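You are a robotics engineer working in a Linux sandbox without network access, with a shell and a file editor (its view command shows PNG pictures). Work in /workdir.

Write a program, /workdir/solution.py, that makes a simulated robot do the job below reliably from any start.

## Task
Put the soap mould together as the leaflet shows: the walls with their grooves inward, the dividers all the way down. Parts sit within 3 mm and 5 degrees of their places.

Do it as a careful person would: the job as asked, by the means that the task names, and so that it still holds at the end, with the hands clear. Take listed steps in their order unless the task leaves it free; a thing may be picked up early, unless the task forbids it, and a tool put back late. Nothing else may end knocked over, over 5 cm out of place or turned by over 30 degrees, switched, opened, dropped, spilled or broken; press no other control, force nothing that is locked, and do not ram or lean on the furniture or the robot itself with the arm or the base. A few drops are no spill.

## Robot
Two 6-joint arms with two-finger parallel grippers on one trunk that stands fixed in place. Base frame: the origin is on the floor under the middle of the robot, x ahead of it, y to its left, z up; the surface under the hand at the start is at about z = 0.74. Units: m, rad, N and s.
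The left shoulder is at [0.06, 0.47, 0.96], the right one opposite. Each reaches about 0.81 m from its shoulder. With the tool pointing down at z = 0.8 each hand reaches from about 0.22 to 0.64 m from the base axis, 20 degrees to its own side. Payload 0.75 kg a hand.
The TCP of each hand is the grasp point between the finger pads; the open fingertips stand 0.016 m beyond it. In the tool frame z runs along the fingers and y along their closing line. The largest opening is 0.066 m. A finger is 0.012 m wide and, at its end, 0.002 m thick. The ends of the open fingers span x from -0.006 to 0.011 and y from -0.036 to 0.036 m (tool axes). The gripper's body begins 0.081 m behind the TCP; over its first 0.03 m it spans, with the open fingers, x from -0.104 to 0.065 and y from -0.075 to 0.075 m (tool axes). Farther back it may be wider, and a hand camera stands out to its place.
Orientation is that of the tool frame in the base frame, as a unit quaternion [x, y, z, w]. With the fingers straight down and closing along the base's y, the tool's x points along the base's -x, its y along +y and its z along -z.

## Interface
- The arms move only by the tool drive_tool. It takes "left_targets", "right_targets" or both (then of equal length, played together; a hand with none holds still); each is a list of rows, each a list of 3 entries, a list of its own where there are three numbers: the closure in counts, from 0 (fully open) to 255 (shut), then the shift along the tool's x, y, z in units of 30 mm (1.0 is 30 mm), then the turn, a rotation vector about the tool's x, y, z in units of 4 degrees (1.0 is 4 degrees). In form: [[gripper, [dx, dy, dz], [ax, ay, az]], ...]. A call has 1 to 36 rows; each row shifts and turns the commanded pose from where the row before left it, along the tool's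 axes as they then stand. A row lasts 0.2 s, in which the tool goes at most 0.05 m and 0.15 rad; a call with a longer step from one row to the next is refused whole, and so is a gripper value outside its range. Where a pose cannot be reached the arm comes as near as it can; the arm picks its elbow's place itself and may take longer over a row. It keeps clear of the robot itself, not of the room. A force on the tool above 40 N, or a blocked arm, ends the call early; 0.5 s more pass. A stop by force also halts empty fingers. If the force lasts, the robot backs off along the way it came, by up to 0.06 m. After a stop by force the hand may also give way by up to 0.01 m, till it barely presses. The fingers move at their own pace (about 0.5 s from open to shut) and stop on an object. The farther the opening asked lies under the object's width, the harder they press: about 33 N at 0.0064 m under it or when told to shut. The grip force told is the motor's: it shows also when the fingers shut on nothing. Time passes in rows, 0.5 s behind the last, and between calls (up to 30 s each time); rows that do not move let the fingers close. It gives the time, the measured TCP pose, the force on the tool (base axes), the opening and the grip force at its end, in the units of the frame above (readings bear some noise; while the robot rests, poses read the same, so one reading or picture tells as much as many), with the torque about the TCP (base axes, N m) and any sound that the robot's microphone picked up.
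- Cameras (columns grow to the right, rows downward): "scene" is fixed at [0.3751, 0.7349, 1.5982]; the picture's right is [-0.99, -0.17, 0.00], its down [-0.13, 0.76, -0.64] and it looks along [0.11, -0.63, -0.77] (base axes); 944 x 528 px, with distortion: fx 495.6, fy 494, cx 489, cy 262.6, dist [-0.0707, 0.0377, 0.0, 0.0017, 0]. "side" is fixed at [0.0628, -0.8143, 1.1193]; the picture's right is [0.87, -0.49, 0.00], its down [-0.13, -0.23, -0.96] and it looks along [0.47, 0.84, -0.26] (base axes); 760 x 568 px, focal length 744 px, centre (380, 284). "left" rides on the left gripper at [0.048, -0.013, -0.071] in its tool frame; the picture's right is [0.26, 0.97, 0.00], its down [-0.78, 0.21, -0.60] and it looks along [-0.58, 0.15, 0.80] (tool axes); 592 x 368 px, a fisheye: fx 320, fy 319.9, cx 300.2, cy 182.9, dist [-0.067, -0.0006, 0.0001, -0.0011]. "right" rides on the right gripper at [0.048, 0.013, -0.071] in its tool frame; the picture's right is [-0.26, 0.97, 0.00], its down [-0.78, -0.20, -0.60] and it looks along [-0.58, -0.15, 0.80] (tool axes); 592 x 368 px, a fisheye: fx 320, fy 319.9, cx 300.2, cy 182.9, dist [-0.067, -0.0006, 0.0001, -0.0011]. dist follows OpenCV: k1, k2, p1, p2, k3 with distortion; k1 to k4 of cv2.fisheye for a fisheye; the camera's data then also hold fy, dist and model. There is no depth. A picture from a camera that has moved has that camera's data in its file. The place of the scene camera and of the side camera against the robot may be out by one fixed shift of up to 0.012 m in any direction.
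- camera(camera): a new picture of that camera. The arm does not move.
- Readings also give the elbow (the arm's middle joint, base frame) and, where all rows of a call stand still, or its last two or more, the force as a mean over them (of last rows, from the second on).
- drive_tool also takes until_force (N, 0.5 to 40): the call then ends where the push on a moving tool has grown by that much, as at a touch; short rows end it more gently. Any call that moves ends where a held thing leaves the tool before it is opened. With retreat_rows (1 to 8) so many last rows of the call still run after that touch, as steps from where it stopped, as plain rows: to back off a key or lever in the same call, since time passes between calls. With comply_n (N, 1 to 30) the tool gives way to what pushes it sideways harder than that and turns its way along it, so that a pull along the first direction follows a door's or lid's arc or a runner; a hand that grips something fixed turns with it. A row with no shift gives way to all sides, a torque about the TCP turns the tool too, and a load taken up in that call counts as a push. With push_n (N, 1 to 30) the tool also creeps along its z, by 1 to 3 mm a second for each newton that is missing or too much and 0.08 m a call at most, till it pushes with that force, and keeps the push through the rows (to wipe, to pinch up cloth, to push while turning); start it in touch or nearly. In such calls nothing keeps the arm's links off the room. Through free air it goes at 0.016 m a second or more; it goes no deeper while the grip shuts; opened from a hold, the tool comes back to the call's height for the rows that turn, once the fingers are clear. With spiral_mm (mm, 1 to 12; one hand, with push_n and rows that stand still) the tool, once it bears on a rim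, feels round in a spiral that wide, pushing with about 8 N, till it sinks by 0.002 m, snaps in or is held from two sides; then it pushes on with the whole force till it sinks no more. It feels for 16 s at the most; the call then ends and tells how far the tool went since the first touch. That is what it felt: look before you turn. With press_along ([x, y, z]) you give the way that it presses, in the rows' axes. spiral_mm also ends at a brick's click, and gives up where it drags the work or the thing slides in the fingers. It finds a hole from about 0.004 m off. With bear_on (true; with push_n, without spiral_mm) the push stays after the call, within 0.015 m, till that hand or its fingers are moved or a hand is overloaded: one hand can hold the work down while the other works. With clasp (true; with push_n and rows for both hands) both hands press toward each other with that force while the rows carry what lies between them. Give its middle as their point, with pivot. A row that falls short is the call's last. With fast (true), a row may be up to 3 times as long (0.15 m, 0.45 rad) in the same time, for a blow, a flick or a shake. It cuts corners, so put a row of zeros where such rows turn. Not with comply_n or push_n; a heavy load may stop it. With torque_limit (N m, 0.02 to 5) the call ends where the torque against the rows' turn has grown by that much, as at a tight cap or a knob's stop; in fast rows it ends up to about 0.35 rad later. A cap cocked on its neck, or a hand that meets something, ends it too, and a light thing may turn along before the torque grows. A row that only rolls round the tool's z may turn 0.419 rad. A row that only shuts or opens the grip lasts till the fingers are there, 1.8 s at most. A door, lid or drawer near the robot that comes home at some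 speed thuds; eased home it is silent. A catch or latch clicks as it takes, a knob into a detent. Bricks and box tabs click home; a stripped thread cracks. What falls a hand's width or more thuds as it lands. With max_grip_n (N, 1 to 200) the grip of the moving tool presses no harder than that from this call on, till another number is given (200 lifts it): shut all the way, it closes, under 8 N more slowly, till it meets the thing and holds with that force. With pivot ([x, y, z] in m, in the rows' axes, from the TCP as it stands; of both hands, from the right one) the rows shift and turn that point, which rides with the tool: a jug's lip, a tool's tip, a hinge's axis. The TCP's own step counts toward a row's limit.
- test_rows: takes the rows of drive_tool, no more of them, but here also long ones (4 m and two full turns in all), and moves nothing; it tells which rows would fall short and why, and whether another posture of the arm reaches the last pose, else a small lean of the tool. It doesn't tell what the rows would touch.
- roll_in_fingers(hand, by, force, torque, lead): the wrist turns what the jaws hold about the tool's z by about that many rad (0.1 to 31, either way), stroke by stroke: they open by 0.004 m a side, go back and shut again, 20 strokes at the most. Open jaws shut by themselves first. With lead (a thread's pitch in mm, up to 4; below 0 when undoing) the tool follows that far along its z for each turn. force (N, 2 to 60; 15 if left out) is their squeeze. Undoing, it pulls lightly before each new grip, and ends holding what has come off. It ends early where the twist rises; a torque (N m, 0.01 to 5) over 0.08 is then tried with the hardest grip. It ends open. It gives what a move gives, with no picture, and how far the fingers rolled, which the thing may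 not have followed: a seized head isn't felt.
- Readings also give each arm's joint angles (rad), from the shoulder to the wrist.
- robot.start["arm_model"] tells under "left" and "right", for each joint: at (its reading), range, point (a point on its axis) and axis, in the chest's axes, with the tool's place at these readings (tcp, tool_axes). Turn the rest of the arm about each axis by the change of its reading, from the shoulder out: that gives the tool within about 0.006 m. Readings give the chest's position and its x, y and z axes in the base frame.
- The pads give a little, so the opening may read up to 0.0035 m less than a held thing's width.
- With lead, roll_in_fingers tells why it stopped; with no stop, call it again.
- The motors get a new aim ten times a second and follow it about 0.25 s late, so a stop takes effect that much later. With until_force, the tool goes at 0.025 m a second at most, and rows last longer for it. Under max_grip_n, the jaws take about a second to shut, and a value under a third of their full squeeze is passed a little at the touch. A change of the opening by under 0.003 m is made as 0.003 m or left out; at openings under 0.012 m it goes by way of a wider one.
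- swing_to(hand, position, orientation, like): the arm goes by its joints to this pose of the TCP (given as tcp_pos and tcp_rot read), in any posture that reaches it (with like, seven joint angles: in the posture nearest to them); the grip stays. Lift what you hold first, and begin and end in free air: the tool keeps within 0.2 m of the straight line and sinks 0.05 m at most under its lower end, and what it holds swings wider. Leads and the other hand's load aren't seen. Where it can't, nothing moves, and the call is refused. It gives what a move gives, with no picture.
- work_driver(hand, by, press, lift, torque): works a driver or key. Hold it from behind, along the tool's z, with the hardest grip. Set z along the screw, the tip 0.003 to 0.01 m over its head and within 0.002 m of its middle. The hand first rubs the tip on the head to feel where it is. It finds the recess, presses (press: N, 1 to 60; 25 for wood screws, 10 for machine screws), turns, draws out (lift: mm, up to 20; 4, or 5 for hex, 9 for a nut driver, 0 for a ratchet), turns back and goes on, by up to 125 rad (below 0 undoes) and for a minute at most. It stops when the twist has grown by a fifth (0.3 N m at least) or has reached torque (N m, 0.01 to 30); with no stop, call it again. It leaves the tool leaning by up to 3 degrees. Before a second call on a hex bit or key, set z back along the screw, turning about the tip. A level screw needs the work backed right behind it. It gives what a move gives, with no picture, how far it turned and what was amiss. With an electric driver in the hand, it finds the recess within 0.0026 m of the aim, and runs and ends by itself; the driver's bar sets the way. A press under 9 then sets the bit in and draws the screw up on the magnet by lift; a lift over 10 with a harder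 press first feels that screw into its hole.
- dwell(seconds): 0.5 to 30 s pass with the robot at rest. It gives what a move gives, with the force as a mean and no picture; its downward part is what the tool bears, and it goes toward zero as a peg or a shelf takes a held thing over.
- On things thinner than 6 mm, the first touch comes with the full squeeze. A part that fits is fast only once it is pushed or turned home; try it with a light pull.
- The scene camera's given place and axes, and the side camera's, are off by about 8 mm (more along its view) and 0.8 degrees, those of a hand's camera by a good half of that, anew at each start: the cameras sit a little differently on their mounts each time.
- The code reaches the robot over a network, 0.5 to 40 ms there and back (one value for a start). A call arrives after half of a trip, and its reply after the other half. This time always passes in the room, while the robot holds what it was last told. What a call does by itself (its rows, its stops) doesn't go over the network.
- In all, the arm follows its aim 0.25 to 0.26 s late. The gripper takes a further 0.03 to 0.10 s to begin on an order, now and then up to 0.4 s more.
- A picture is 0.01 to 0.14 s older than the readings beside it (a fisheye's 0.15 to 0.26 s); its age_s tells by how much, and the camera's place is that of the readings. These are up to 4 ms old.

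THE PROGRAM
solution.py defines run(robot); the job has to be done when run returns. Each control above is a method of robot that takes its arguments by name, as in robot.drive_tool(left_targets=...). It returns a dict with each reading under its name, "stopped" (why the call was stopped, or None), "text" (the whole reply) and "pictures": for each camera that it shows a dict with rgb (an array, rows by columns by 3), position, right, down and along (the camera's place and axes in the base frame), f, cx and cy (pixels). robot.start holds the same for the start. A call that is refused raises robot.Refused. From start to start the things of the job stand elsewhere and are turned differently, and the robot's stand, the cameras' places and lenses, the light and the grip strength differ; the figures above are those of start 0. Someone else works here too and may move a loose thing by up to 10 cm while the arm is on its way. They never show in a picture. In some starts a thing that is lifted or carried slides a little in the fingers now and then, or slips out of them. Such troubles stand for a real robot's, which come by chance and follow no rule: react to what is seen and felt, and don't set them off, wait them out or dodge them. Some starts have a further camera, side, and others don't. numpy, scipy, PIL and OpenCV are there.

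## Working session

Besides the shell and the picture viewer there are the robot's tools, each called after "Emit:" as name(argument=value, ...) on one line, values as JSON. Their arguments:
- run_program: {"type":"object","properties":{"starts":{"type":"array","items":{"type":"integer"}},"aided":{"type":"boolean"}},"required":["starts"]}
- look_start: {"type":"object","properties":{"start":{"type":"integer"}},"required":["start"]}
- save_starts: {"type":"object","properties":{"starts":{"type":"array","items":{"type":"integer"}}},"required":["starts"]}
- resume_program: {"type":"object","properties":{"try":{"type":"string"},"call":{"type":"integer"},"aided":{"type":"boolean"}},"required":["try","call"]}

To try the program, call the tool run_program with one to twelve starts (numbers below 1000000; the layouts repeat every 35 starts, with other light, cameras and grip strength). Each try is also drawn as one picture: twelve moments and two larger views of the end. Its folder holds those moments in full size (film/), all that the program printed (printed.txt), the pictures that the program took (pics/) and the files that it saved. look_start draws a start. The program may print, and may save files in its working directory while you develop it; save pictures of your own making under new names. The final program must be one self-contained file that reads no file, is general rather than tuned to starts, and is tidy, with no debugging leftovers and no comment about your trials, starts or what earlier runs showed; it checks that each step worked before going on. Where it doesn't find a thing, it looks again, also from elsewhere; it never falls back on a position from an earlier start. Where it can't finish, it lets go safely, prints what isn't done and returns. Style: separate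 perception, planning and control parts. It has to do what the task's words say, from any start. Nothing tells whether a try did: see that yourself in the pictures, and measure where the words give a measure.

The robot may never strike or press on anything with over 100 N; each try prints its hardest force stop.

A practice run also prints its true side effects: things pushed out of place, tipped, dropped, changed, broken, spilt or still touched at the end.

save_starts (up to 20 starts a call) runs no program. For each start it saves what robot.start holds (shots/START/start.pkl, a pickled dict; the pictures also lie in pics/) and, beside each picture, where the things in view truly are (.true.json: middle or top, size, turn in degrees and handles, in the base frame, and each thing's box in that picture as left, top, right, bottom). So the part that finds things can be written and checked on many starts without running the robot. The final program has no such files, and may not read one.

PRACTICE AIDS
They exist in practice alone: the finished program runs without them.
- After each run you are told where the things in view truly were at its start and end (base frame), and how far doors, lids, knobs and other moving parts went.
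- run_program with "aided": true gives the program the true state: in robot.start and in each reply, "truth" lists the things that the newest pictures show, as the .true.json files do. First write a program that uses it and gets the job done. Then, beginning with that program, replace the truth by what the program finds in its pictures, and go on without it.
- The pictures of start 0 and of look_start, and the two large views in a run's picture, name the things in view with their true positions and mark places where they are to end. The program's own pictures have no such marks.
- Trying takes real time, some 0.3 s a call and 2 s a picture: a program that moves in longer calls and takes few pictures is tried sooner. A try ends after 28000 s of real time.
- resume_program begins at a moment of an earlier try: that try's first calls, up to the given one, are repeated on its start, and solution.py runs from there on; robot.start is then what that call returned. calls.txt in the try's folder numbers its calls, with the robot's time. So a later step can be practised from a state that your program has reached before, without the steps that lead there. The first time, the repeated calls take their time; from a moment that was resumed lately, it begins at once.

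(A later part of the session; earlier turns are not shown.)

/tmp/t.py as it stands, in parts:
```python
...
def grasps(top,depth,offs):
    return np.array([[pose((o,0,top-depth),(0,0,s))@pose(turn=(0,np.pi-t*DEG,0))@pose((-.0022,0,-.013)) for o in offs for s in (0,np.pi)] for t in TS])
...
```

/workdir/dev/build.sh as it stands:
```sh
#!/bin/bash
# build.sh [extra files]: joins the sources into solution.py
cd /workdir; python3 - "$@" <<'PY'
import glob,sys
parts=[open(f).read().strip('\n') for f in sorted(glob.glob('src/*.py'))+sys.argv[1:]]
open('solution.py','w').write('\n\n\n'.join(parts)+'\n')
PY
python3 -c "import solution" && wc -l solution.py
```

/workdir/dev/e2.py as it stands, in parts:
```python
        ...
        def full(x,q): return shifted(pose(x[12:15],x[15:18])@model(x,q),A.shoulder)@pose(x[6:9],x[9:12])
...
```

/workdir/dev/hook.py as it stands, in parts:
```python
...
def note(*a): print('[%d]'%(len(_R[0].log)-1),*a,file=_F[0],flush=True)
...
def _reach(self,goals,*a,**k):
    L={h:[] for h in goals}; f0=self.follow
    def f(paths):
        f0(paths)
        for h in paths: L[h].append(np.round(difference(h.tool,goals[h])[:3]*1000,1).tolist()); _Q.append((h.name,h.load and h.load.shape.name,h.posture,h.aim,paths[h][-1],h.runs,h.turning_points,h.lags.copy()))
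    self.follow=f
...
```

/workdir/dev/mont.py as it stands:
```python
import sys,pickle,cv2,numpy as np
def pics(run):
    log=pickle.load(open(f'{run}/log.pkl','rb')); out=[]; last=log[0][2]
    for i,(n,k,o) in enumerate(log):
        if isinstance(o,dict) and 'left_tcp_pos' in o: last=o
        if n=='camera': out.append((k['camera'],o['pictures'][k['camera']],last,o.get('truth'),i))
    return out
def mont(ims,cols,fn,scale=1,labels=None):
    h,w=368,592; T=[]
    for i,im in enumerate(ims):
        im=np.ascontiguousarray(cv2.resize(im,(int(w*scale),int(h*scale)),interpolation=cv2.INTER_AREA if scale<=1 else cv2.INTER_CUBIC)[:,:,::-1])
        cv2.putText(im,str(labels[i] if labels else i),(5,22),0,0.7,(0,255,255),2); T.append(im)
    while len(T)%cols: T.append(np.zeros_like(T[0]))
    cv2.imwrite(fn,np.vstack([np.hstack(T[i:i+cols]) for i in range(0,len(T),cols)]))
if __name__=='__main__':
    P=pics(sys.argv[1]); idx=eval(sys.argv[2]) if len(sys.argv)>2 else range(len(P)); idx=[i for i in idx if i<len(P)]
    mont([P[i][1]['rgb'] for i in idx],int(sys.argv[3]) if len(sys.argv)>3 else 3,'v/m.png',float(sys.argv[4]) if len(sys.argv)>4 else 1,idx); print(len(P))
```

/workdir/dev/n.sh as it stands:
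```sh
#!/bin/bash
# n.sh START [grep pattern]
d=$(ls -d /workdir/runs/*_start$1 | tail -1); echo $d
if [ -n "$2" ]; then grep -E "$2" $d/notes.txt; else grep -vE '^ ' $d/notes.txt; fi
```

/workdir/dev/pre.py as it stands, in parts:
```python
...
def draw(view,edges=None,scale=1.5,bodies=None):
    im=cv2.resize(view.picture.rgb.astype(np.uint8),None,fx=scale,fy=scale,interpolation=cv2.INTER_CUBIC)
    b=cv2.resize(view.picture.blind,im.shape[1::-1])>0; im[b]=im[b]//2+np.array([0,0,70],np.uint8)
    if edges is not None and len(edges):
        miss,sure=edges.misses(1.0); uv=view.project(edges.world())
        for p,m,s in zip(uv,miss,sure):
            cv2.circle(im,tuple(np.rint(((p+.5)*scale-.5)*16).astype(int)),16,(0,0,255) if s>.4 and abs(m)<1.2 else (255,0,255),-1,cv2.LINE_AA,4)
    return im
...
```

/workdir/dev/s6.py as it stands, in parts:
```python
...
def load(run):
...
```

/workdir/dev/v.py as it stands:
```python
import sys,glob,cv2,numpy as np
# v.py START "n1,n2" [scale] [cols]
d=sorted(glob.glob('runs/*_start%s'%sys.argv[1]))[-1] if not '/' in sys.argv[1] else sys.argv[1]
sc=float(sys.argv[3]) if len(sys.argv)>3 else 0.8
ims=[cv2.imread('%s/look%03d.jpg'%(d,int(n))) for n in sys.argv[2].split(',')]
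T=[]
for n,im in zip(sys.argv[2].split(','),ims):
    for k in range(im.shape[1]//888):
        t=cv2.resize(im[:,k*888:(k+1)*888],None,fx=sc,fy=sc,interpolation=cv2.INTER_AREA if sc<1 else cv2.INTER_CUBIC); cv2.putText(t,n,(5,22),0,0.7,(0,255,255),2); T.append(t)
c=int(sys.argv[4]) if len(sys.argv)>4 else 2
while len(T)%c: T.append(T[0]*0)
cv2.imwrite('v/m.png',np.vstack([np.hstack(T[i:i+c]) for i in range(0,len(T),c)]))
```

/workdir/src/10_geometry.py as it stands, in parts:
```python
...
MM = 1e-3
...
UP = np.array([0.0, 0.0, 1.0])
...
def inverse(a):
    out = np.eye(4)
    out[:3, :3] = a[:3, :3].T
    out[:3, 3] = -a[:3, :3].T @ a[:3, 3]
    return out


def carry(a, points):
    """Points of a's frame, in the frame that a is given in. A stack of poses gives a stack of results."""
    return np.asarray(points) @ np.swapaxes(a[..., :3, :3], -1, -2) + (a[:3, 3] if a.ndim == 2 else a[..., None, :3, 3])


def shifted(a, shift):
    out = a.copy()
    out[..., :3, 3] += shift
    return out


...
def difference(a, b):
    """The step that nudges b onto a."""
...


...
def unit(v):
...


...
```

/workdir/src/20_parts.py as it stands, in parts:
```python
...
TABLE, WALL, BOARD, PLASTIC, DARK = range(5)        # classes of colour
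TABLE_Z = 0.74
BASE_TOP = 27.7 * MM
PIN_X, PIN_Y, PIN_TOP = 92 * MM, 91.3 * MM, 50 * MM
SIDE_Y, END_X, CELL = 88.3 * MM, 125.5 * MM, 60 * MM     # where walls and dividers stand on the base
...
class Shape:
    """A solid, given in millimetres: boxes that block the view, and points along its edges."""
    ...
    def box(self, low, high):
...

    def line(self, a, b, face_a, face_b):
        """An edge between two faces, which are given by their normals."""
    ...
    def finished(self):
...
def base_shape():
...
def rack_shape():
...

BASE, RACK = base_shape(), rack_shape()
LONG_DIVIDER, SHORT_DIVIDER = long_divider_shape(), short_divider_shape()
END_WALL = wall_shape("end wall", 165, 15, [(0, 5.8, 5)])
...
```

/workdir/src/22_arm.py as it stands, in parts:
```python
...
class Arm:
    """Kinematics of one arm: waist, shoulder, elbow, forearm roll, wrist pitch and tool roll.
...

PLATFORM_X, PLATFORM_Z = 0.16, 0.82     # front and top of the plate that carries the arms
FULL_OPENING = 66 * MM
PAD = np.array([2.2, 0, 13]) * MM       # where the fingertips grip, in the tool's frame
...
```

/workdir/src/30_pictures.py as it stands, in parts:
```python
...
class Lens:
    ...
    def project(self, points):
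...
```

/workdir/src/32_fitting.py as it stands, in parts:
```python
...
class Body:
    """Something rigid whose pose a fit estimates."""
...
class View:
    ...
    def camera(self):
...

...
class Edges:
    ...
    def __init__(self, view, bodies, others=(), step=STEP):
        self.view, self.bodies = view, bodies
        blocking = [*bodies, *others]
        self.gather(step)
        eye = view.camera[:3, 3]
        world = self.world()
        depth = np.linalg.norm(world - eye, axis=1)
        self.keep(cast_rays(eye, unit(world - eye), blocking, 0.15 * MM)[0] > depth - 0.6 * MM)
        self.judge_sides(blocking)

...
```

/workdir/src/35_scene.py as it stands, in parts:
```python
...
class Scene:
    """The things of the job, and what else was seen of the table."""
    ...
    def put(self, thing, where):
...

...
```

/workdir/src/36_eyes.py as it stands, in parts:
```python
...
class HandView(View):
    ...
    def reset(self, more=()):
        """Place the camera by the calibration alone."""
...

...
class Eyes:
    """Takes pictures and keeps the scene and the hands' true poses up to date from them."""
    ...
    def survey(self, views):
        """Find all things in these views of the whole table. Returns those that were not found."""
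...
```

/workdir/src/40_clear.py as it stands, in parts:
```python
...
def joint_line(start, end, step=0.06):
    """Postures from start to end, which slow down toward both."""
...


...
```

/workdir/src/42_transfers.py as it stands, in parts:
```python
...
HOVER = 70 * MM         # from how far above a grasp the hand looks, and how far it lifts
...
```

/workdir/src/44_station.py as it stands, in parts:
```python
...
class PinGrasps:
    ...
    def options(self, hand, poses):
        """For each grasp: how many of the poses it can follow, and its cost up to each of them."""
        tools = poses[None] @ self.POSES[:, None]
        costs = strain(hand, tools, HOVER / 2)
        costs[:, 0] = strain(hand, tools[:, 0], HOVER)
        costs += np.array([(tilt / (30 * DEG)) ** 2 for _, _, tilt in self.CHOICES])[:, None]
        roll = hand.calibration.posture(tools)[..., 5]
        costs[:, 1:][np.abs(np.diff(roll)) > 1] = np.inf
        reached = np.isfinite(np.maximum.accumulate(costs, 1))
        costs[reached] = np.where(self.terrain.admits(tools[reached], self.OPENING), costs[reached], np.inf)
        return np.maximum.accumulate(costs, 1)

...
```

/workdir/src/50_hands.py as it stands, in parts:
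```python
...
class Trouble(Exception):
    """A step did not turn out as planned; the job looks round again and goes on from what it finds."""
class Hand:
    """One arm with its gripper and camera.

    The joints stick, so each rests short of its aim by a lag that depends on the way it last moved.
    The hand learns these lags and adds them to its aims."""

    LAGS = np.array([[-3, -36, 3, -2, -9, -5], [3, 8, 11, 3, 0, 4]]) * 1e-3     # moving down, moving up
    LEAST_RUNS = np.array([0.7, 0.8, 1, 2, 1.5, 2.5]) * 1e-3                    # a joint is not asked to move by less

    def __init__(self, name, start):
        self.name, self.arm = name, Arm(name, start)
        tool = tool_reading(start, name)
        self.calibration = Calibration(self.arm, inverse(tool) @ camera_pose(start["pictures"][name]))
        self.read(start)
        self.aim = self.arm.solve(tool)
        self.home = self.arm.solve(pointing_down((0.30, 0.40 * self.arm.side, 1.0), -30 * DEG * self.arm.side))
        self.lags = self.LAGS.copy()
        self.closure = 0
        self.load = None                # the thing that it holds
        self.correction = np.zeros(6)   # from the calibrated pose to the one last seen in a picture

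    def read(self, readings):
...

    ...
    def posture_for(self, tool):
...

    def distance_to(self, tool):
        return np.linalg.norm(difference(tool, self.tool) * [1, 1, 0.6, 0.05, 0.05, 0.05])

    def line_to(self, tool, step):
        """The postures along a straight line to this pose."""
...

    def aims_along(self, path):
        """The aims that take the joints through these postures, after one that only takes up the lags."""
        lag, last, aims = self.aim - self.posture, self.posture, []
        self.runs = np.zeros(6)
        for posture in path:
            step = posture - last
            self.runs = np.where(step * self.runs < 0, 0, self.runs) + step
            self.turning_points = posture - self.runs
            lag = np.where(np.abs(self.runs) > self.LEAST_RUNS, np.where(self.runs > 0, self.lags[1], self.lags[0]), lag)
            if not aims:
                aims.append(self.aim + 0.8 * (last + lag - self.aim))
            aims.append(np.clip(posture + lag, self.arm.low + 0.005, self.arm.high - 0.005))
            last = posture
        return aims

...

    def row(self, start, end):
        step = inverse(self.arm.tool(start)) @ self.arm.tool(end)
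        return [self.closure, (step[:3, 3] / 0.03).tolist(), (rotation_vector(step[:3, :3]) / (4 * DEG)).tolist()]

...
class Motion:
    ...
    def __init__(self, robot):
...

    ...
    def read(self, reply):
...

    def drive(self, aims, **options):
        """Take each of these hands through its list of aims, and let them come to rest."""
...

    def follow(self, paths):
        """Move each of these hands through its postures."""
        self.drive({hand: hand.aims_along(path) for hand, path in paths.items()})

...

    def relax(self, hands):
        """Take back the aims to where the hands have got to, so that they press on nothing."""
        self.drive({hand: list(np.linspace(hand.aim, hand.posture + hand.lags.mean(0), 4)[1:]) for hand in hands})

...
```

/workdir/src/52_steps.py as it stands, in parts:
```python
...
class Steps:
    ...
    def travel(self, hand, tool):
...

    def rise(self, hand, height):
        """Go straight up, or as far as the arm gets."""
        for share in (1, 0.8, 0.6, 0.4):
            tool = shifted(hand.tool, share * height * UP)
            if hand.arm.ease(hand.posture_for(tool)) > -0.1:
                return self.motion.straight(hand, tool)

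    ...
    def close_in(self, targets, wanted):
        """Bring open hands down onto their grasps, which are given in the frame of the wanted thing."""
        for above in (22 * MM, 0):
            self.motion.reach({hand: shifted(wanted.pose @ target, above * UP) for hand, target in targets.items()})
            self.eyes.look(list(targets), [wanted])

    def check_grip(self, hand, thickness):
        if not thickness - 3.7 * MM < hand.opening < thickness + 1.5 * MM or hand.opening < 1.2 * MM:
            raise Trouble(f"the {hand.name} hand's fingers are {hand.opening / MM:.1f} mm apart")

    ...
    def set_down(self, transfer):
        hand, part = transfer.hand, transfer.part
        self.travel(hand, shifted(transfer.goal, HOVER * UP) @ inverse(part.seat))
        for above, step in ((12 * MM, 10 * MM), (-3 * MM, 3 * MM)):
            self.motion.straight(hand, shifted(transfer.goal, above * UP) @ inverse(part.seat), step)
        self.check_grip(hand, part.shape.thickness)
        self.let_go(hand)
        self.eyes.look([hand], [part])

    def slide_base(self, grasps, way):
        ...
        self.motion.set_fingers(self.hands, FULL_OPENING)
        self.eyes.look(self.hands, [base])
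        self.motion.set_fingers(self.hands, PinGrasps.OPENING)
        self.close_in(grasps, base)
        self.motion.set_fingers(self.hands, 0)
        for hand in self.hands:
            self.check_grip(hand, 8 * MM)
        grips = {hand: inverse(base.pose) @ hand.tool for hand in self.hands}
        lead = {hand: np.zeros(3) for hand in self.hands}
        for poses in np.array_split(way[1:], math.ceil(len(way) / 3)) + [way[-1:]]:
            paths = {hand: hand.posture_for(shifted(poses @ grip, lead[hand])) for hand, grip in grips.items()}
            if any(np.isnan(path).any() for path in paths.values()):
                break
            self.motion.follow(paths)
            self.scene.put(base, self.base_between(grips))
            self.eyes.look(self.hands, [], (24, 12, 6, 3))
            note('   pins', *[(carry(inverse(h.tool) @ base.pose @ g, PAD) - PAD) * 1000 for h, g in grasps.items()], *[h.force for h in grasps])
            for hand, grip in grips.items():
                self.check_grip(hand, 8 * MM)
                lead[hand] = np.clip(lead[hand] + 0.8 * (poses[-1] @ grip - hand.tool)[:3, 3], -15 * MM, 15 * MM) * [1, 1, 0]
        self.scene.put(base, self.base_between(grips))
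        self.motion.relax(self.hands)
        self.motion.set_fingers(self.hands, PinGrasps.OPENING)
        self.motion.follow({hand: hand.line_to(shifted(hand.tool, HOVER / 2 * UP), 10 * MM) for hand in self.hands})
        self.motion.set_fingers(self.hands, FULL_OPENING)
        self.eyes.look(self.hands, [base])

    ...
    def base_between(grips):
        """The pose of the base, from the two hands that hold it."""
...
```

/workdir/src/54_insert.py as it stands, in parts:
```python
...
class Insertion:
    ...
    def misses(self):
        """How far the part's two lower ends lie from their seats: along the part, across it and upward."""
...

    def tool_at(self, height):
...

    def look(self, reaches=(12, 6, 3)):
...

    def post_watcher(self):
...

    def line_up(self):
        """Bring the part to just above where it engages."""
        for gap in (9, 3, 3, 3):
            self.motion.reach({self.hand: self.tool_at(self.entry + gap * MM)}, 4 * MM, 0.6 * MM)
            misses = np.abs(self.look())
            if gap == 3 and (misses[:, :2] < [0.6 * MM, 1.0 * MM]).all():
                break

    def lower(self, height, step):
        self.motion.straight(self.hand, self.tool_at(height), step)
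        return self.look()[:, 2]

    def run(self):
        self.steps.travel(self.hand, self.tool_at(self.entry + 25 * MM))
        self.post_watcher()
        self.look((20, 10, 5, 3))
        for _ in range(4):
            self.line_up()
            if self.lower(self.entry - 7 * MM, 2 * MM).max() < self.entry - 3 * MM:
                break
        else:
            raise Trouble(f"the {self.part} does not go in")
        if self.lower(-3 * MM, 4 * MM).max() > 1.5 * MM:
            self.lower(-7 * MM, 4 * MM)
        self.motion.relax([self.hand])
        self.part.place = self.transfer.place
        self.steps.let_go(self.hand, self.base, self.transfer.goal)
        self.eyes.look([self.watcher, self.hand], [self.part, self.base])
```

```bash
cd /workdir && cat > dev/a8.py <<'E'
exec(open('dev/pre.py').read())
out,st=pickle.load(open(sorted(glob.glob('runs/*/x8.pkl'))[-1],'rb')); A={n:Arm(n,st) for n in('left','right')}
f=lambda a,p=0:' '.join(('%%4.%df'%p)%v for v in a*1000)
for k in range(3):
  for h in A:
    for name in 'ABCD':
        R=[r for r in out if r[:3]==[k,name,h]]; T=A[h].tool
        lag=np.array([r[4]-r[5] for r in R]); e=np.array([difference(T(r[5]),T(r[3])) for r in R])
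        d=np.array([difference(T(r[7]),T(r[5]))[:3]+[0,0,.01] for r in R]); l2=np.array([r[6]-r[7] for r in R])
        print(k,h[0],name,'lag',f(lag.mean(0)),'sd',f(lag.std(0),1),'| sd mm',f(e.std(0)[:3],1),'| down: mean',f(d.mean(0),1),'sd',f(d.std(0),1))
E
python3 dev/a8.py
```

```text
0 l A lag    2   12    9    4   -4    3 sd  2.0  4.3  5.8  1.0  3.6  2.5 | sd mm  0.9  1.1  0.7 | down: mean  0.4  0.1 -0.0 sd  0.6  0.4  0.7
0 l B lag    1   11   10    3   -4    3 sd  2.7  2.5  4.2  2.9  3.8  3.5 | sd mm  1.1  0.8  0.8 | down: mean  0.2  0.1 -0.1 sd  0.4  0.4  0.6
0 l C lag    1   11    9    2   -2    5 sd  0.8  4.0  4.9  2.3  3.2  2.8 | sd mm  0.7  0.6  1.0 | down: mean -0.0  0.3  0.5 sd  0.8  0.6  1.2
0 l D lag    2   13    6    4   -1    4 sd  2.0  2.5  3.3  2.1  2.0  4.3 | sd mm  0.6  0.8  0.6 | down: mean  0.6 -0.2  0.6 sd  0.6  0.7  0.9
0 r A lag    2   10    9    0   -4    5 sd  2.3  3.0  4.5  1.6  3.8  4.1 | sd mm  1.0  0.5  0.5 | down: mean -0.3  0.1  0.1 sd  0.7  0.6  0.5
0 r B lag    5    9   11   -2   -5    8 sd  1.0  1.7  3.3  1.9  4.3  2.9 | sd mm  0.6  0.3  0.6 | down: mean -0.5  0.5 -0.2 sd  0.6  0.4  0.8
0 r C lag    2   10    8    2   -2    2 sd  1.3  2.0  3.0  2.4  2.9  1.4 | sd mm  0.4  0.5  0.4 | down: mean -0.3  0.5  0.1 sd  0.3  0.3  0.6
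0 r D lag    2    8   12    0   -6    5 sd  1.4  2.2  3.7  2.1  2.9  2.3 | sd mm  0.5  0.3  0.4 | down: mean -0.7  0.1 -0.1 sd  0.6  0.5  0.6
1 l A lag    1    2   20   -2  -11    5 sd  1.9  2.2  3.9  2.0  4.8  4.1 | sd mm  0.7  0.8  0.7 | down: mean  0.3  0.0 -0.2 sd  0.5  0.6  0.8
1 l B lag    1    1   22   -5  -12    6 sd  2.0  2.8  3.7  1.3  4.3  3.3 | sd mm  1.1  0.9  1.2 | down: mean  0.3 -0.0 -0.3 sd  0.3  0.4  0.3
1 l C lag    3    4   16   -4   -6    6 sd  1.3  3.5  5.7  1.8  5.8  1.2 | sd mm  0.5  0.6  0.7 | down: mean -0.0  0.4 -0.3 sd  0.3  0.6  1.2
1 l D lag    3    4   17   -4   -9    5 sd  1.8  3.3  3.1  3.7  2.4  2.6 | sd mm  0.7  0.5  1.0 | down: mean  0.3  0.2 -0.2 sd  0.4  0.3  0.7
1 r A lag    1    1   17   -1   -8    2 sd  1.4  3.9  6.0  1.8  4.3  3.1 | sd mm  0.7  0.6  0.9 | down: mean -0.1  0.2  0.7 sd  0.8  0.5  0.7
1 r B lag    1   -1   18   -1   -8   -2 sd  1.7  3.8  9.1  2.2  7.3  3.3 | sd mm  0.7  1.0  1.3 | down: mean  0.0  0.6  0.6 sd  0.6  0.6  1.3
1 r C lag    3   -1   21   -3  -11    2 sd  1.2  1.8  2.2  2.1  1.8  2.8 | sd mm  0.5  0.4  1.0 | down: mean -0.4  0.5  0.4 sd  0.4  0.5  0.7
1 r D lag    1   -0   20   -1  -10   -1 sd  1.2  2.5  4.7  2.9  4.2  2.5 | sd mm  0.3  0.4  1.1 | down: mean -0.3 -0.0 -0.1 sd  0.4  0.5  1.0
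2 l A lag   -3    3   15   -4   -2    4 sd  2.4  3.4  3.9  1.5  3.0  3.0 | sd mm  1.0  0.8  0.7 | down: mean -0.0  0.3  0.1 sd  0.5  0.4  0.8
2 l B lag   -3    8   10   -2   -2    4 sd  2.7  2.4  4.3  2.1  3.7  3.0 | sd mm  1.2  0.6  0.7 | down: mean  0.9 -0.1 -0.4 sd  0.5  0.7  0.7
2 l C lag   -3    4   14   -2   -2    4 sd  2.2  1.5  1.9  1.1  3.4  2.7 | sd mm  1.0  0.4  0.5 | down: mean  0.4  0.4  0.1 sd  0.5  0.6  0.7
2 l D lag   -3    3   15   -4   -4    4 sd  2.2  2.0  2.2  1.3  2.1  1.8 | sd mm  0.9  0.2  0.3 | down: mean  0.6 -0.2  0.2 sd  0.2  0.6  0.4
2 r A lag    4    7   11    4   -3   11 sd  2.2  1.7  4.2  2.2  3.9  4.0 | sd mm  1.0  0.7  0.7 | down: mean -0.2  0.0  0.1 sd  0.4  0.9  1.0
2 r B lag    3    8   10    7   -2    8 sd  2.3  3.0  3.7  1.7  2.4  3.2 | sd mm  0.8  0.9  0.3 | down: mean -0.1  0.3 -0.5 sd  0.5  0.8  0.5
2 r C lag    3    7   10    4   -1   11 sd  1.8  1.9  4.3  3.1  3.3  2.5 | sd mm  0.3  0.9  1.1 | down: mean  0.1  0.6  0.0 sd  0.1  1.1  1.3
2 r D lag    4    7   10    6   -1   11 sd  1.5  1.7  1.8  1.3  2.0  1.5 | sd mm  0.6  0.5  0.5 | down: mean -0.6  0.3 -0.2 sd  0.6  0.5  1.0
```

```bash
cd /workdir && python3 - <<'E'
s=open('src/50_hands.py').read()
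old=s[s.index("    def aims_along(self"):s.index("    def row(self")]
new='''    def run_up(self, tool):
        """Postures that come down to this pose with all joints sliding: only so do they stop where expected."""
        goal = self.posture_for(tool)
        down = goal - self.posture_for(shifted(tool, 20 * MM * UP))
        start = goal - np.where(down > -2e-3, 1, -1) * np.maximum(np.abs(down), self.RUN_UP)
        if np.isnan(start).any():
            raise Trouble(f"the {self.name} hand cannot reach so far")
        return np.r_[joint_line(self.posture, start, 0.04), np.linspace(start, goal, 7)]

    def aims_along(self, path, steady):
        """The aims that take the joints through these postures, after one that only takes up the lags.

        In a steady move a joint keeps the lag that it has, unless it has to turn back."""
        lag, last, runs, aims = self.aim - self.posture, self.posture, np.zeros(6), []
        for posture in path:
            step = posture - last
            runs = np.where(step * runs < 0, 0, runs) + step
            ways = np.where(np.abs(runs) > self.SLACK, runs > 0, self.ways)
            anew = (ways != self.ways) | ((np.abs(runs) > self.SLACK) & (not steady))
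            lag, self.ways = np.where(anew, self.lags[ways, range(6)], lag), ways
            if not aims:
                aims.append(self.aim + 0.8 * (last + lag - self.aim))
            aims.append(np.clip(posture + lag, self.arm.low + 0.005, self.arm.high - 0.005))
            last = posture
        return aims

    def learn_lags(self):
        """After a run-up: take over the lags, wholly in a new posture and in part in the same one."""
        share = 0.5 if np.abs(self.posture - self.learnt_at).max() < 0.1 else 0.9
        self.lags[self.ways, range(6)] += share * (self.aim - self.posture - self.lags[self.ways, range(6)])
        self.learnt_at = self.posture

'''
s=s.replace(old,new)
old=s[s.index("    LEAST_RUNS ="):s.index("    def __init__(self, name, start)")]
s=s.replace(old,'''    SLACK = np.array([2, 2.5, 4, 3, 4, 4]) * 1e-3       # a joint is not turned back for less than this
    RUN_UP = np.array([18, 30, 30, 22, 25, 22]) * 1e-3

''')
s=s.replace("        self.lags = self.LAGS.copy()\n","        self.lags, self.learnt_at = self.LAGS.copy(), self.posture\n        self.ways = np.ones(6, int)     # for each joint: 1 if it last moved up\n")
old=s[s.index("    def follow(self"):s.index("    def relax(self")]
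new='''    def follow(self, paths, steady=False):
        """Move each of these hands through its postures."""
        self.drive({hand: hand.aims_along(path, steady) for hand, path in paths.items()})

    def straight(self, goals, step=10 * MM):
        self.follow({hand: hand.line_to(tool, step) for hand, tool in goals.items()}, steady=True)

    def reach(self, goals, tolerance=1.5 * MM, tries=3):
        """Bring these hands down to poses in free air, again and again till their readings show them there."""
        for _ in range(tries):
            self.follow({hand: hand.run_up(tool) for hand, tool in goals.items()})
            for hand in goals:
                hand.learn_lags()
            goals = {hand: tool for hand, tool in goals.items() if hand.distance_to(tool) > tolerance}
            if not goals:
                break

'''
s=s.replace(old,new)
s=s.replace("[1, 1, 0.6, 0.05, 0.05, 0.05]","[1, 1, 0.5, 0.03, 0.03, 0.05]")
open('src/50_hands.py','w').write(s)

s=open('src/52_steps.py').read()
old=s[s.index("        for above in (22 * MM, 0):"):s.index("    def check_grip")]
new='''        def goals(above):
            return {hand: shifted(wanted.pose @ target, above * UP) for hand, target in targets.items()}

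        for _ in range(3):
            self.motion.reach(goals(26 * MM))
            self.eyes.look(list(targets), [wanted])
            if all(hand.distance_to(goal) < 2.5 * MM for hand, goal in goals(26 * MM).items()):
                break
        self.motion.straight(goals(0), 7 * MM)

'''
s=s.replace(old,new)
s=s.replace("return self.motion.straight(hand, tool)","return self.motion.straight({hand: tool})")
s=s.replace("self.motion.straight(hand, shifted(transfer.goal, above * UP) @ inverse(part.seat), step)","self.motion.straight({hand: shifted(transfer.goal, above * UP) @ inverse(part.seat)}, step)")
old=s[s.index("        lead = {hand: np.zeros(3)"):s.index("        self.motion.relax(self.hands)")]
new='''        lead = np.zeros(3)
        for poses in np.array_split(way[1:], math.ceil(len(way) / 6)):
            paths = {hand: hand.posture_for(shifted(poses @ grip, lead)) for hand, grip in grips.items()}
            if any(np.isnan(path).any() for path in paths.values()):
                break
            self.motion.follow(paths)
            self.scene.put(base, self.base_between(grips))
            self.eyes.look(self.hands, [base], (20, 10, 5, 3))
            slips = [carry(inverse(hand.tool) @ base.pose @ grasp, PAD) - PAD for hand, grasp in grasps.items()]
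            note('   pins', *np.array(slips) * 1000, *[h.force for h in grasps])
            if np.abs(slips)[:, 0].max() > 4.5 * MM:
                break
            grips = {hand: inverse(base.pose) @ hand.tool for hand in self.hands}
            lead = np.clip(lead + 0.8 * (poses[-1] - base.pose)[:3, 3], -12 * MM, 12 * MM) * [1, 1, 0]
'''
s=s.replace(old,new)
s=s.replace("self.motion.follow({hand: hand.line_to(shifted(hand.tool, HOVER / 2 * UP), 10 * MM) for hand in self.hands})","self.motion.straight({hand: shifted(hand.tool, HOVER / 2 * UP) for hand in self.hands})")
open('src/52_steps.py','w').write(s)

s=open('src/44_station.py').read()
s=s.replace('''        roll = hand.calibration.posture(tools)[..., 5]
''','''        # A pin creeps out of the fingers unless it is drawn along their closing line.
        across = (np.diff(tools[..., :3, 3], axis=1) * unit(np.cross(tools[:, 1:, :3, 1], UP))).sum(2)
        costs[:, 1:] += (np.abs(across).cumsum(1) / (70 * MM)) ** 2
        roll = hand.calibration.posture(tools)[..., 5]
''')
open('src/44_station.py','w').write(s)

s=open('src/54_insert.py').read()
old=s[s.index("    def line_up(self)"):s.index("        self.motion.relax([self.hand])")]
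new='''    def line_up(self):
        """Bring the part to just above where it engages."""
        for _ in range(4):
            self.motion.reach({self.hand: self.tool_at(self.entry + 5 * MM)}, 1 * MM)
            if (np.abs(self.look())[:, :2] < [0.7 * MM, 1.2 * MM]).all():
                break

    def lower(self, height, step):
        drop = height - self.misses()[:, 2].mean()
        self.motion.straight({self.hand: shifted(self.hand.tool, drop * UP)}, step)
        return self.look()[:, 2]

    def run(self):
        self.steps.travel(self.hand, self.tool_at(self.entry + 25 * MM))
        self.post_watcher()
        self.look((20, 10, 5, 3))
        for _ in range(4):
            self.line_up()
            if self.lower(self.entry - 7 * MM, 4 * MM).max() < self.entry - 3 * MM:
                break
        else:
            raise Trouble(f"the {self.part} does not go in")
        if self.lower(-3 * MM, 6 * MM).max() > 1.5 * MM:
            self.lower(-7 * MM, 4 * MM)
'''
s=s.replace(old,new)
open('src/54_insert.py','w').write(s)

s=open('src/20_parts.py').read()
s=s.replace('''BASE, RACK = base_shape(), rack_shape()
''','''def platform_shape():
    """The plate that carries the arms, a little enlarged."""
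    shape = Shape("platform", DARK)
    shape.box((-600, -900, 0), (PLATFORM_X / MM + 4, 900, PLATFORM_Z / MM + 4))
    return shape.finished()


BASE, RACK, PLATFORM = base_shape(), rack_shape(), platform_shape()
''').replace('''TABLE_Z = 0.74
''','''TABLE_Z = 0.74
PLATFORM_X, PLATFORM_Z = 0.16, 0.82     # front and top of the plate that carries the arms
''')
open('src/20_parts.py','w').write(s)
s=open('src/22_arm.py').read()
s=s.replace("PLATFORM_X, PLATFORM_Z = 0.16, 0.82     # front and top of the plate that carries the arms\n","")
open('src/22_arm.py','w').write(s)
s=open('src/32_fitting.py').read()
s=s.replace("blocking = [*bodies, *others]","blocking = [*bodies, *others, Body(np.eye(4), PLATFORM)]")
open('src/32_fitting.py','w').write(s)

s=open('dev/hook.py').read()
s=s.replace("    def f(paths):\n        f0(paths)","    def f(paths,**k):\n        f0(paths,**k)").replace("paths[h][-1],h.runs,h.turning_points,h.lags.copy())","paths[h][-1],h.ways,h.lags.copy())")
open('dev/hook.py','w').write(s)
E
dev/build.sh dev/hook.py
```

```text
2188 solution.py
```

Emit:
run_program(starts=[0], aided=true)

```text
start 0: the program ran to its end; ended at 297 s after 186 calls; force stops 0; side effects: bars side is still touched; picture: runs/014_start0/film.png
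truly, at the start (base frame, m): soap mould base middle [0.484, -0.012, 0.765], turned -165.0 degrees; long side wall middle [0.509, 0.175, 0.762], turned 6.0 degrees; short end wall middle [0.433, 0.435, 0.762], turned 17.0 degrees; long side wall middle [0.543, 0.262, 0.762], turned -11.0 degrees; short end wall middle [0.45, 0.352, 0.762], turned 17.0 degrees; long divider middle [0.482, -0.247, 0.768], turned 27.0 degrees; short divider middle [0.503, -0.288, 0.777], turned 27.0 degrees; short divider middle [0.524, -0.329, 0.777], turned 27.0 degrees; short divider middle [0.545, -0.37, 0.777], turned 27.0 degrees; divider rack middle [0.513, -0.308, 0.754], turned -63.0 degrees
truly, at the end (base frame, m): soap mould base middle [0.347, 0.03, 0.765], turned 180.0 degrees; long side wall middle [0.368, 0.117, 0.812], turned 1.0 degrees; short end wall middle [0.433, 0.435, 0.762], turned 17.0 degrees; long side wall middle [0.543, 0.262, 0.762], turned -11.0 degrees; short end wall middle [0.45, 0.352, 0.762], turned 17.0 degrees; long divider middle [0.482, -0.247, 0.768], turned 27.0 degrees; short divider middle [0.503, -0.288, 0.777], turned 27.0 degrees; short divider middle [0.524, -0.329, 0.777], turned 27.0 degrees; short divider middle [0.545, -0.37, 0.777], turned 27.0 degrees
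EXC Trouble('the side wall does not go in')
```

```bash
cd /workdir && dev/n.sh 0 | grep -v "  look" | sed 's/ sd \[[^]]*\]//' | cut -c1-150
```

```text
/workdir/runs/014_start0
[0] LOOK ROUND
[27] SLIDE [ 0.48 -0.01] 15 -> [0.35 0.03] -0
[35]       reach l [[-1.0,-1.9,0.0],[0.9,-0.6,0.4]]
[35]       reach r [[0.4,1.7,-0.1],[0.4,-0.3,-0.7]]
[39]   closed in [-3.23  1.59 -1.56] [-0.18 -1.27  1.33]
[44]    pins [-6.07 -0.05 -4.01] [-0.9  -0.24 -0.74] [10.1 -5.  -6.3] [ 9.2  6.9 -6.8]
[51]   slid, off by [ 89.12 -30.44] 11.0
[51] SLIDE [ 0.44 -0.  ] 11 -> [0.35 0.03] -0
[61]       reach l [[0.0,0.7,-1.4]]
[61]       reach r [[-1.3,-0.5,1.6],[-0.3,0.3,-0.5]]
[65]   closed in [2.58 0.2  1.58] [0.25 0.11 0.61]
[70]    pins [ 4.53  3.22 -2.48] [1.16 0.18 1.12] [-17.5  10.3   0.6] [ 2.3 -6.2 10.5]
[77]   slid, off by [ 84.75 -31.82] 3.9
[77] SLIDE [ 0.43 -0.  ] 4 -> [0.35 0.03] -0
[86]       reach l [[0.1,-0.0,0.9]]
[86]       reach r [[0.4,-1.2,0.7]]
[90]   closed in [ 1.55 -1.21  2.2 ] [-0.11 -0.77 -1.06]
[95]    pins [-2.86  2.58 -3.62] [ 0.58  0.45 -0.38] [ 9.3 -7.2 -4.1] [ 7.1  9.2 -9.7]
[99]    pins [-3.68  0.83 -4.9 ] [0.43 1.45 0.8 ] [ 8.1 -6.4 -3.3] [ 5.5  9.7 -9.9]
[106]   slid, off by [-2.38  0.16] -0.0
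[106] TAKE left side wall 0 c1.6 off-13 tilt-0 lean0
[112]       reach l [[0.3,-0.5,1.2]]
[115]   closed in [ 1.02  2.54 -2.89]
[117]   taken w21.5 grip [-1.02 -0.   -2.89]
[122]     miss x-12.8 y3.2,-4.7 z20.5,30.9 roll-0.0 grip [-1.3 -0.1 -5. ] [0.9 1.6 0.2] F [-2.  1.  1.]
[123]       reach l [[0.2,0.9,-0.1]]
[126]     miss x-4.6 y2.0,0.3 z5.1,6.7 roll0.2 grip [-1.4 -0.2 -5.1] [1.2 1.6 0.1] F [ 1. -0.  2.]
[128]       reach l [[1.2,-0.9,-0.6],[0.4,0.0,-0.2]]
[131]     miss x-1.1 y0.7,-0.2 z4.8,6.4 roll0.2 grip [-1.9 -0.3 -5.7] [1.2 2.2 0.1] F [ 0. -1.  2.]
[134]       reach l [[1.2,0.4,1.3],[-0.1,1.3,0.5],[-0.5,-0.1,0.7]]
[137]     miss x-0.6 y-0.2,0.6 z5.0,6.5 roll0.3 grip [-1.8 -0.3 -5.6] [1.  2.5 0.1] F [ 0. -1.  3.]
[141]     miss x0.3 y-2.6,-0.1 z0.7,7.9 roll1.0 grip [-1.9 -0.1 -6.3] [-0.3  2.9  0. ] F [-2.  2. 21.]
[142]       reach l [[0.1,-0.2,0.7]]
[145]     miss x0.2 y0.4,-1.0 z3.4,6.7 roll0.1 grip [-1.6 -0.  -6. ] [-0.3  3.   0. ] F [ 1. -2.  3.]
[149]     miss x1.3 y-1.2,-1.5 z0.7,7.5 roll-0.1 grip [-1.3  0.  -6.5] [-0.7  3.4 -0.1] F [-2.  2. 23.]
[151]       reach l [[0.9,-1.7,-0.3],[0.6,0.2,-0.1]]
[154]     miss x1.3 y0.7,-0.8 z4.1,6.9 roll-0.4 grip [-1.6 -0.1 -6.5] [ 0.   4.4 -0. ] F [ 0. -2.  4.]
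[155]       reach l [[-0.8,0.3,-0.0]]
[158]     miss x-0.1 y2.3,-0.8 z0.8,7.4 roll-0.6 grip [-1.  -0.1 -6.4] [0.5 5.6 0.1] F [-4.  4.  2.]
[159]       reach l [[0.1,0.4,0.2]]
[162]     miss x-0.5 y0.9,0.5 z4.1,6.7 roll-0.2 grip [-1.3 -0.3 -6.8] [ 0.9  6.4 -0. ] F [-0. -2.  3.]
[166]     miss x0.0 y0.2,0.6 z0.8,7.8 roll0.1 grip [-1.6 -0.2 -7.3] [0.  6.9 0. ] F [-2.  2. 24.]
[169]       reach l [[-0.9,0.6,-0.4],[-1.1,-0.8,-0.8],[1.2,1.0,-0.5]]
[172]     miss x0.8 y0.2,2.2 z1.6,8.9 roll-0.6 grip [-1.2 -0.3 -7.3] [ 0.7  8.6 -0.1] F [ 1. -1.  1.]
[175]       reach l [[-1.7,-0.3,0.8],[0.9,-0.4,0.2],[0.6,-0.1,-0.1]]
[178]     miss x1.9 y-0.1,-0.7 z0.7,7.6 roll-0.5 grip [-0.7 -0.3 -7. ] [ 0.8  9.7 -0.1] F [ 1. -2.  9.]
[179]       reach l [[-0.4,-0.6,-0.1]]
[182]     miss x0.1 y-0.8,-1.0 z3.6,7.2 roll-0.1 grip [-0.8 -0.4 -7.2] [ 1.  10.8  0. ] F [ 1. -1.  3.]
[186]     miss x0.8 y-1.9,-1.0 z1.0,7.6 roll0.7 grip [ 0.6 -0.  -7.1] [-0.2 11.2  0.1] F [-2.  3. 23.]
[186] EXC Traceback (most recent call last):
<run_path>.Trouble: the side wall does not go in

[186] real 294 s, cpu 28 s
```

```bash
cd /workdir && python3 dev/v.py 0 122,141 1.0 1; python3 - <<'E'
import cv2,numpy as np
im=cv2.imread('/workdir/v/m.png'); h=552
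cv2.imwrite('/workdir/v/m.png',np.hstack([cv2.resize(im[k*2*h:k*2*h+430,250:888],None,fx=1.4,fy=1.4,interpolation=cv2.INTER_CUBIC) for k in (0,1)]))
E
dev/n.sh 0 "look" | tail -18 | head -7
```

```text
[106]   look base 377/490 corr l[-0.7  0.5 -0.4] r[ 0.7 -1.4 -1.4]
[110]   look side  217/246 corr l[-0.   0.4 -0.6]
[114]   look side  216/269 corr l[ 0.1 -0.1  0. ]
[122]   look side  385/421 base 153/223 corr r[-1.2 -0.3 -3.1] l[-2.4 -0.6 -0.6]
[126]   look side  370/433 base 90/177 corr r[-0.8 -0.6 -1.9] l[-1.4 -0.6  0.2]
[131]   look side  381/430 base 119/180 corr r[-0.3 -0.5 -1.4] l[-1.3 -0.8  0.7]
[137]   look side  381/432 base 113/177 corr r[ 0.2 -0.6 -1.6] l[-0.8 -0.5  0.9]
```

View /workdir/v/m.png

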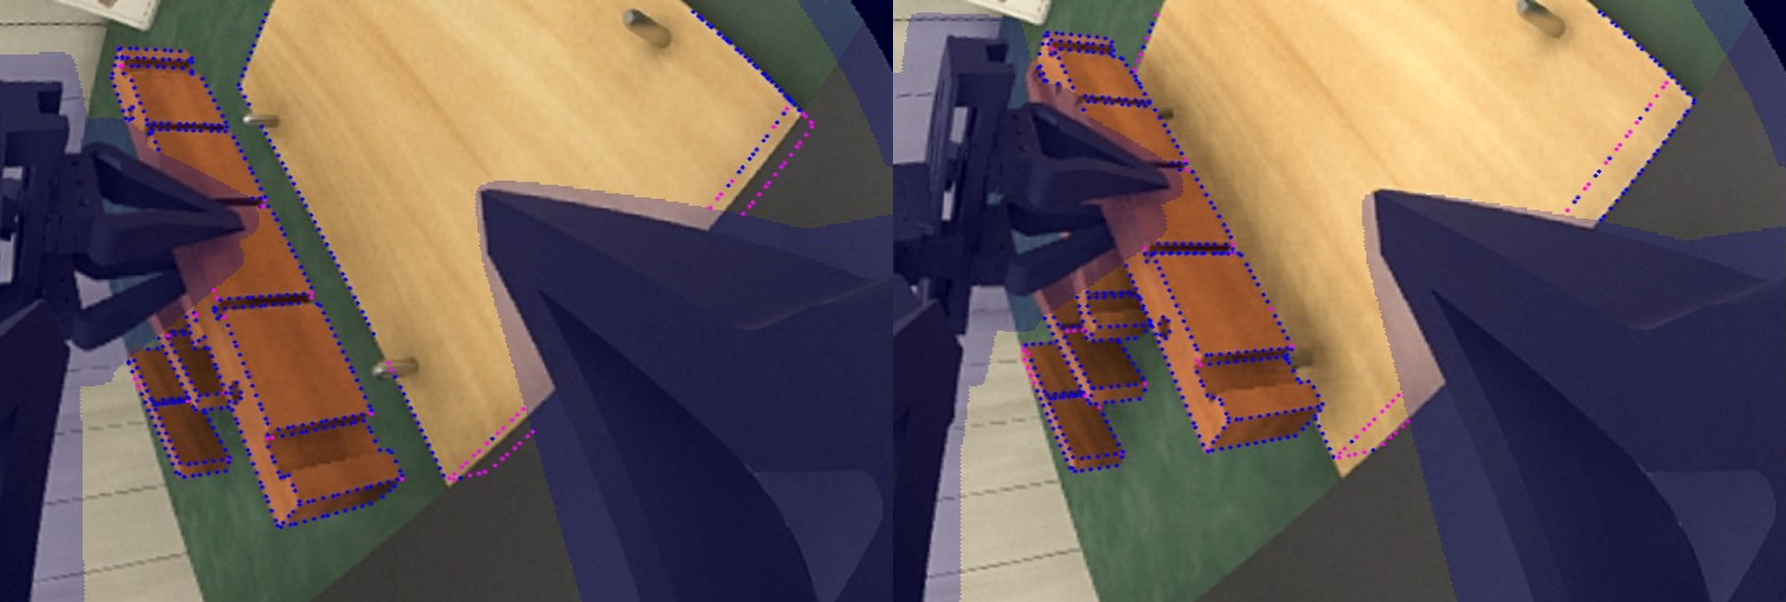

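```bash
cd /workdir && cat > dev/pl.py <<'E'
exec(open('dev/s6.py').read().split("if __name__")[0])
run=sys.argv[1]
hands,views,T=load(run); sc=Scene(); E=Eyes(None,hands,sc); E.survey(views[:12])
pickle.dump((hands,views,sc,T),open(run+'/cal.pkl','wb'))
ims=[]
for k in eval(sys.argv[2]):
    v=views[k]; v.reset(); im=draw(v,None,1.2); print(k,v.camera[:3,3])
    for x,z,c in ((.16,.82,(255,0,0)),(.16,.74,(255,255,0)),(.19,.74,(0,255,255)),(.18,.82,(255,0,255))):
        P=np.c_[np.full(60,x),np.linspace(-.6,.6,60),np.full(60,z)]; ok=carry(inverse(v.camera),P)[:,2]>0
        for p in v.project(P[ok]): cv2.circle(im,tuple(np.int32((p+.5)*1.2)),1,c,-1)
    ims.append(im)
mont(ims,2,'v/m.png',1.2)
E
python3 dev/pl.py runs/014_start0 "[0,10,11,-2]"
```

```text
0 [0.331 0.352 1.147]
10 [0.224 0.233 1.148]
11 [ 0.227 -0.227  1.142]
-2 [ 0.127 -0.077  0.961]
```

View /workdir/v/m.png

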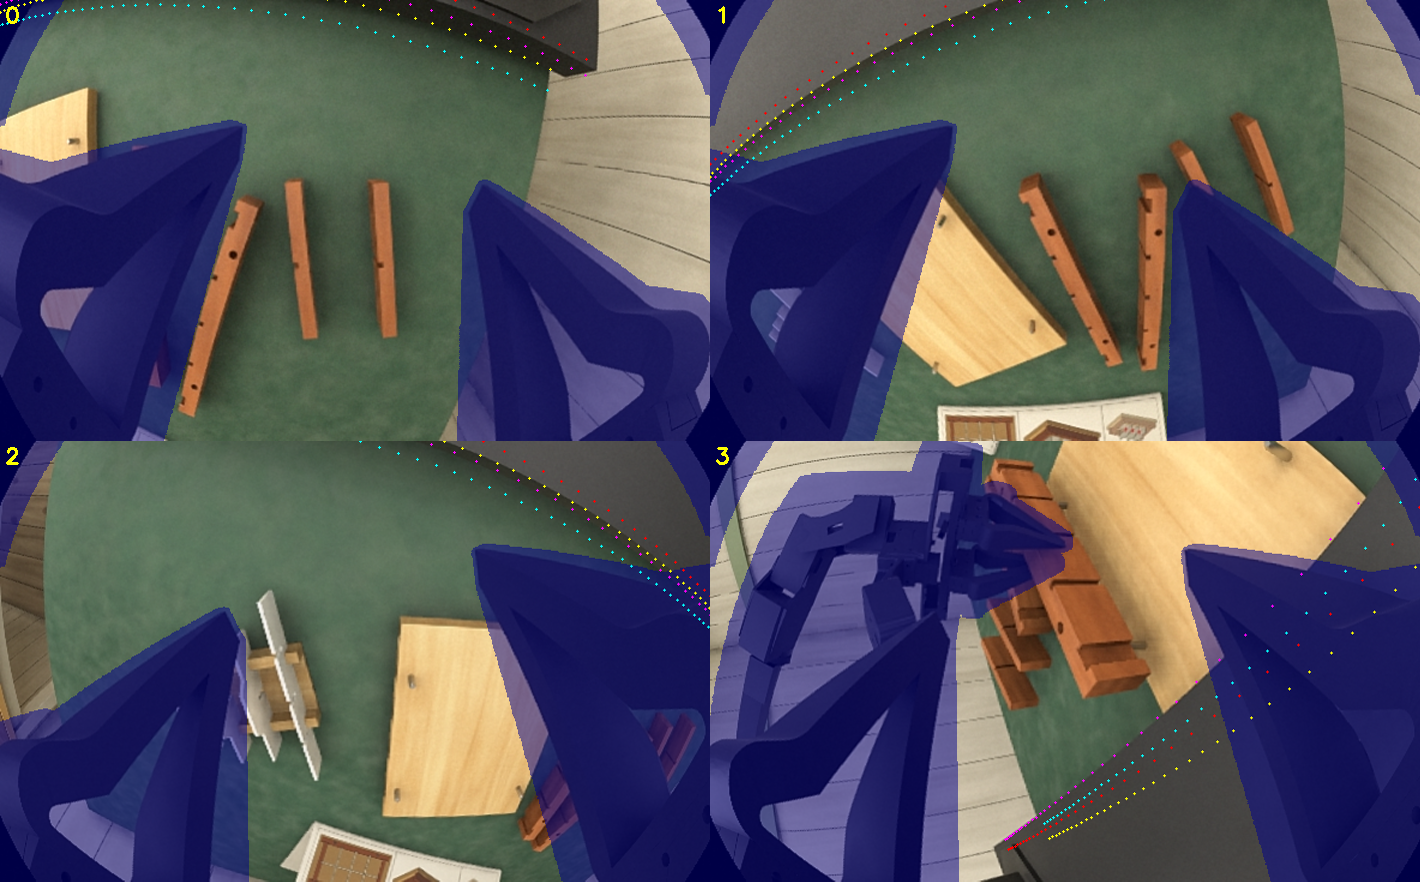

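```bash
cd /workdir && cat > dev/pl2.py <<'E'
exec(open('dev/pre.py').read())
ims=[]
for s in range(70,82):
    hands,views,sc,T=pickle.load(open(f'runs/009_start{s}/cal.pkl','rb')); row=[]
    for k in (0,10):
        v=views[k]; im=cv2.resize(v.picture.rgb.astype(np.uint8),None,fx=1.2,fy=1.2)
        for x,z,c in ((.18,.78,(255,255,0)),(.18,.82,(255,0,255))):
            P=np.c_[np.full(60,x),np.linspace(-.6,.7,60),np.full(60,z)]; ok=carry(inverse(v.camera),P)[:,2]>0
            for p in v.project(P[ok]): cv2.circle(im,tuple(np.int32((p+.5)*1.2)),1,c,-1)
        row.append(im[:110,300:650] if k==0 else im[:110,50:400])
    ims.append(np.hstack(row))
cv2.imwrite('v/m.png',np.vstack([np.hstack(ims[i:i+2]) for i in range(0,12,2)])[:,:,::-1])
E
python3 dev/pl2.py
```

```text
(no output)
```

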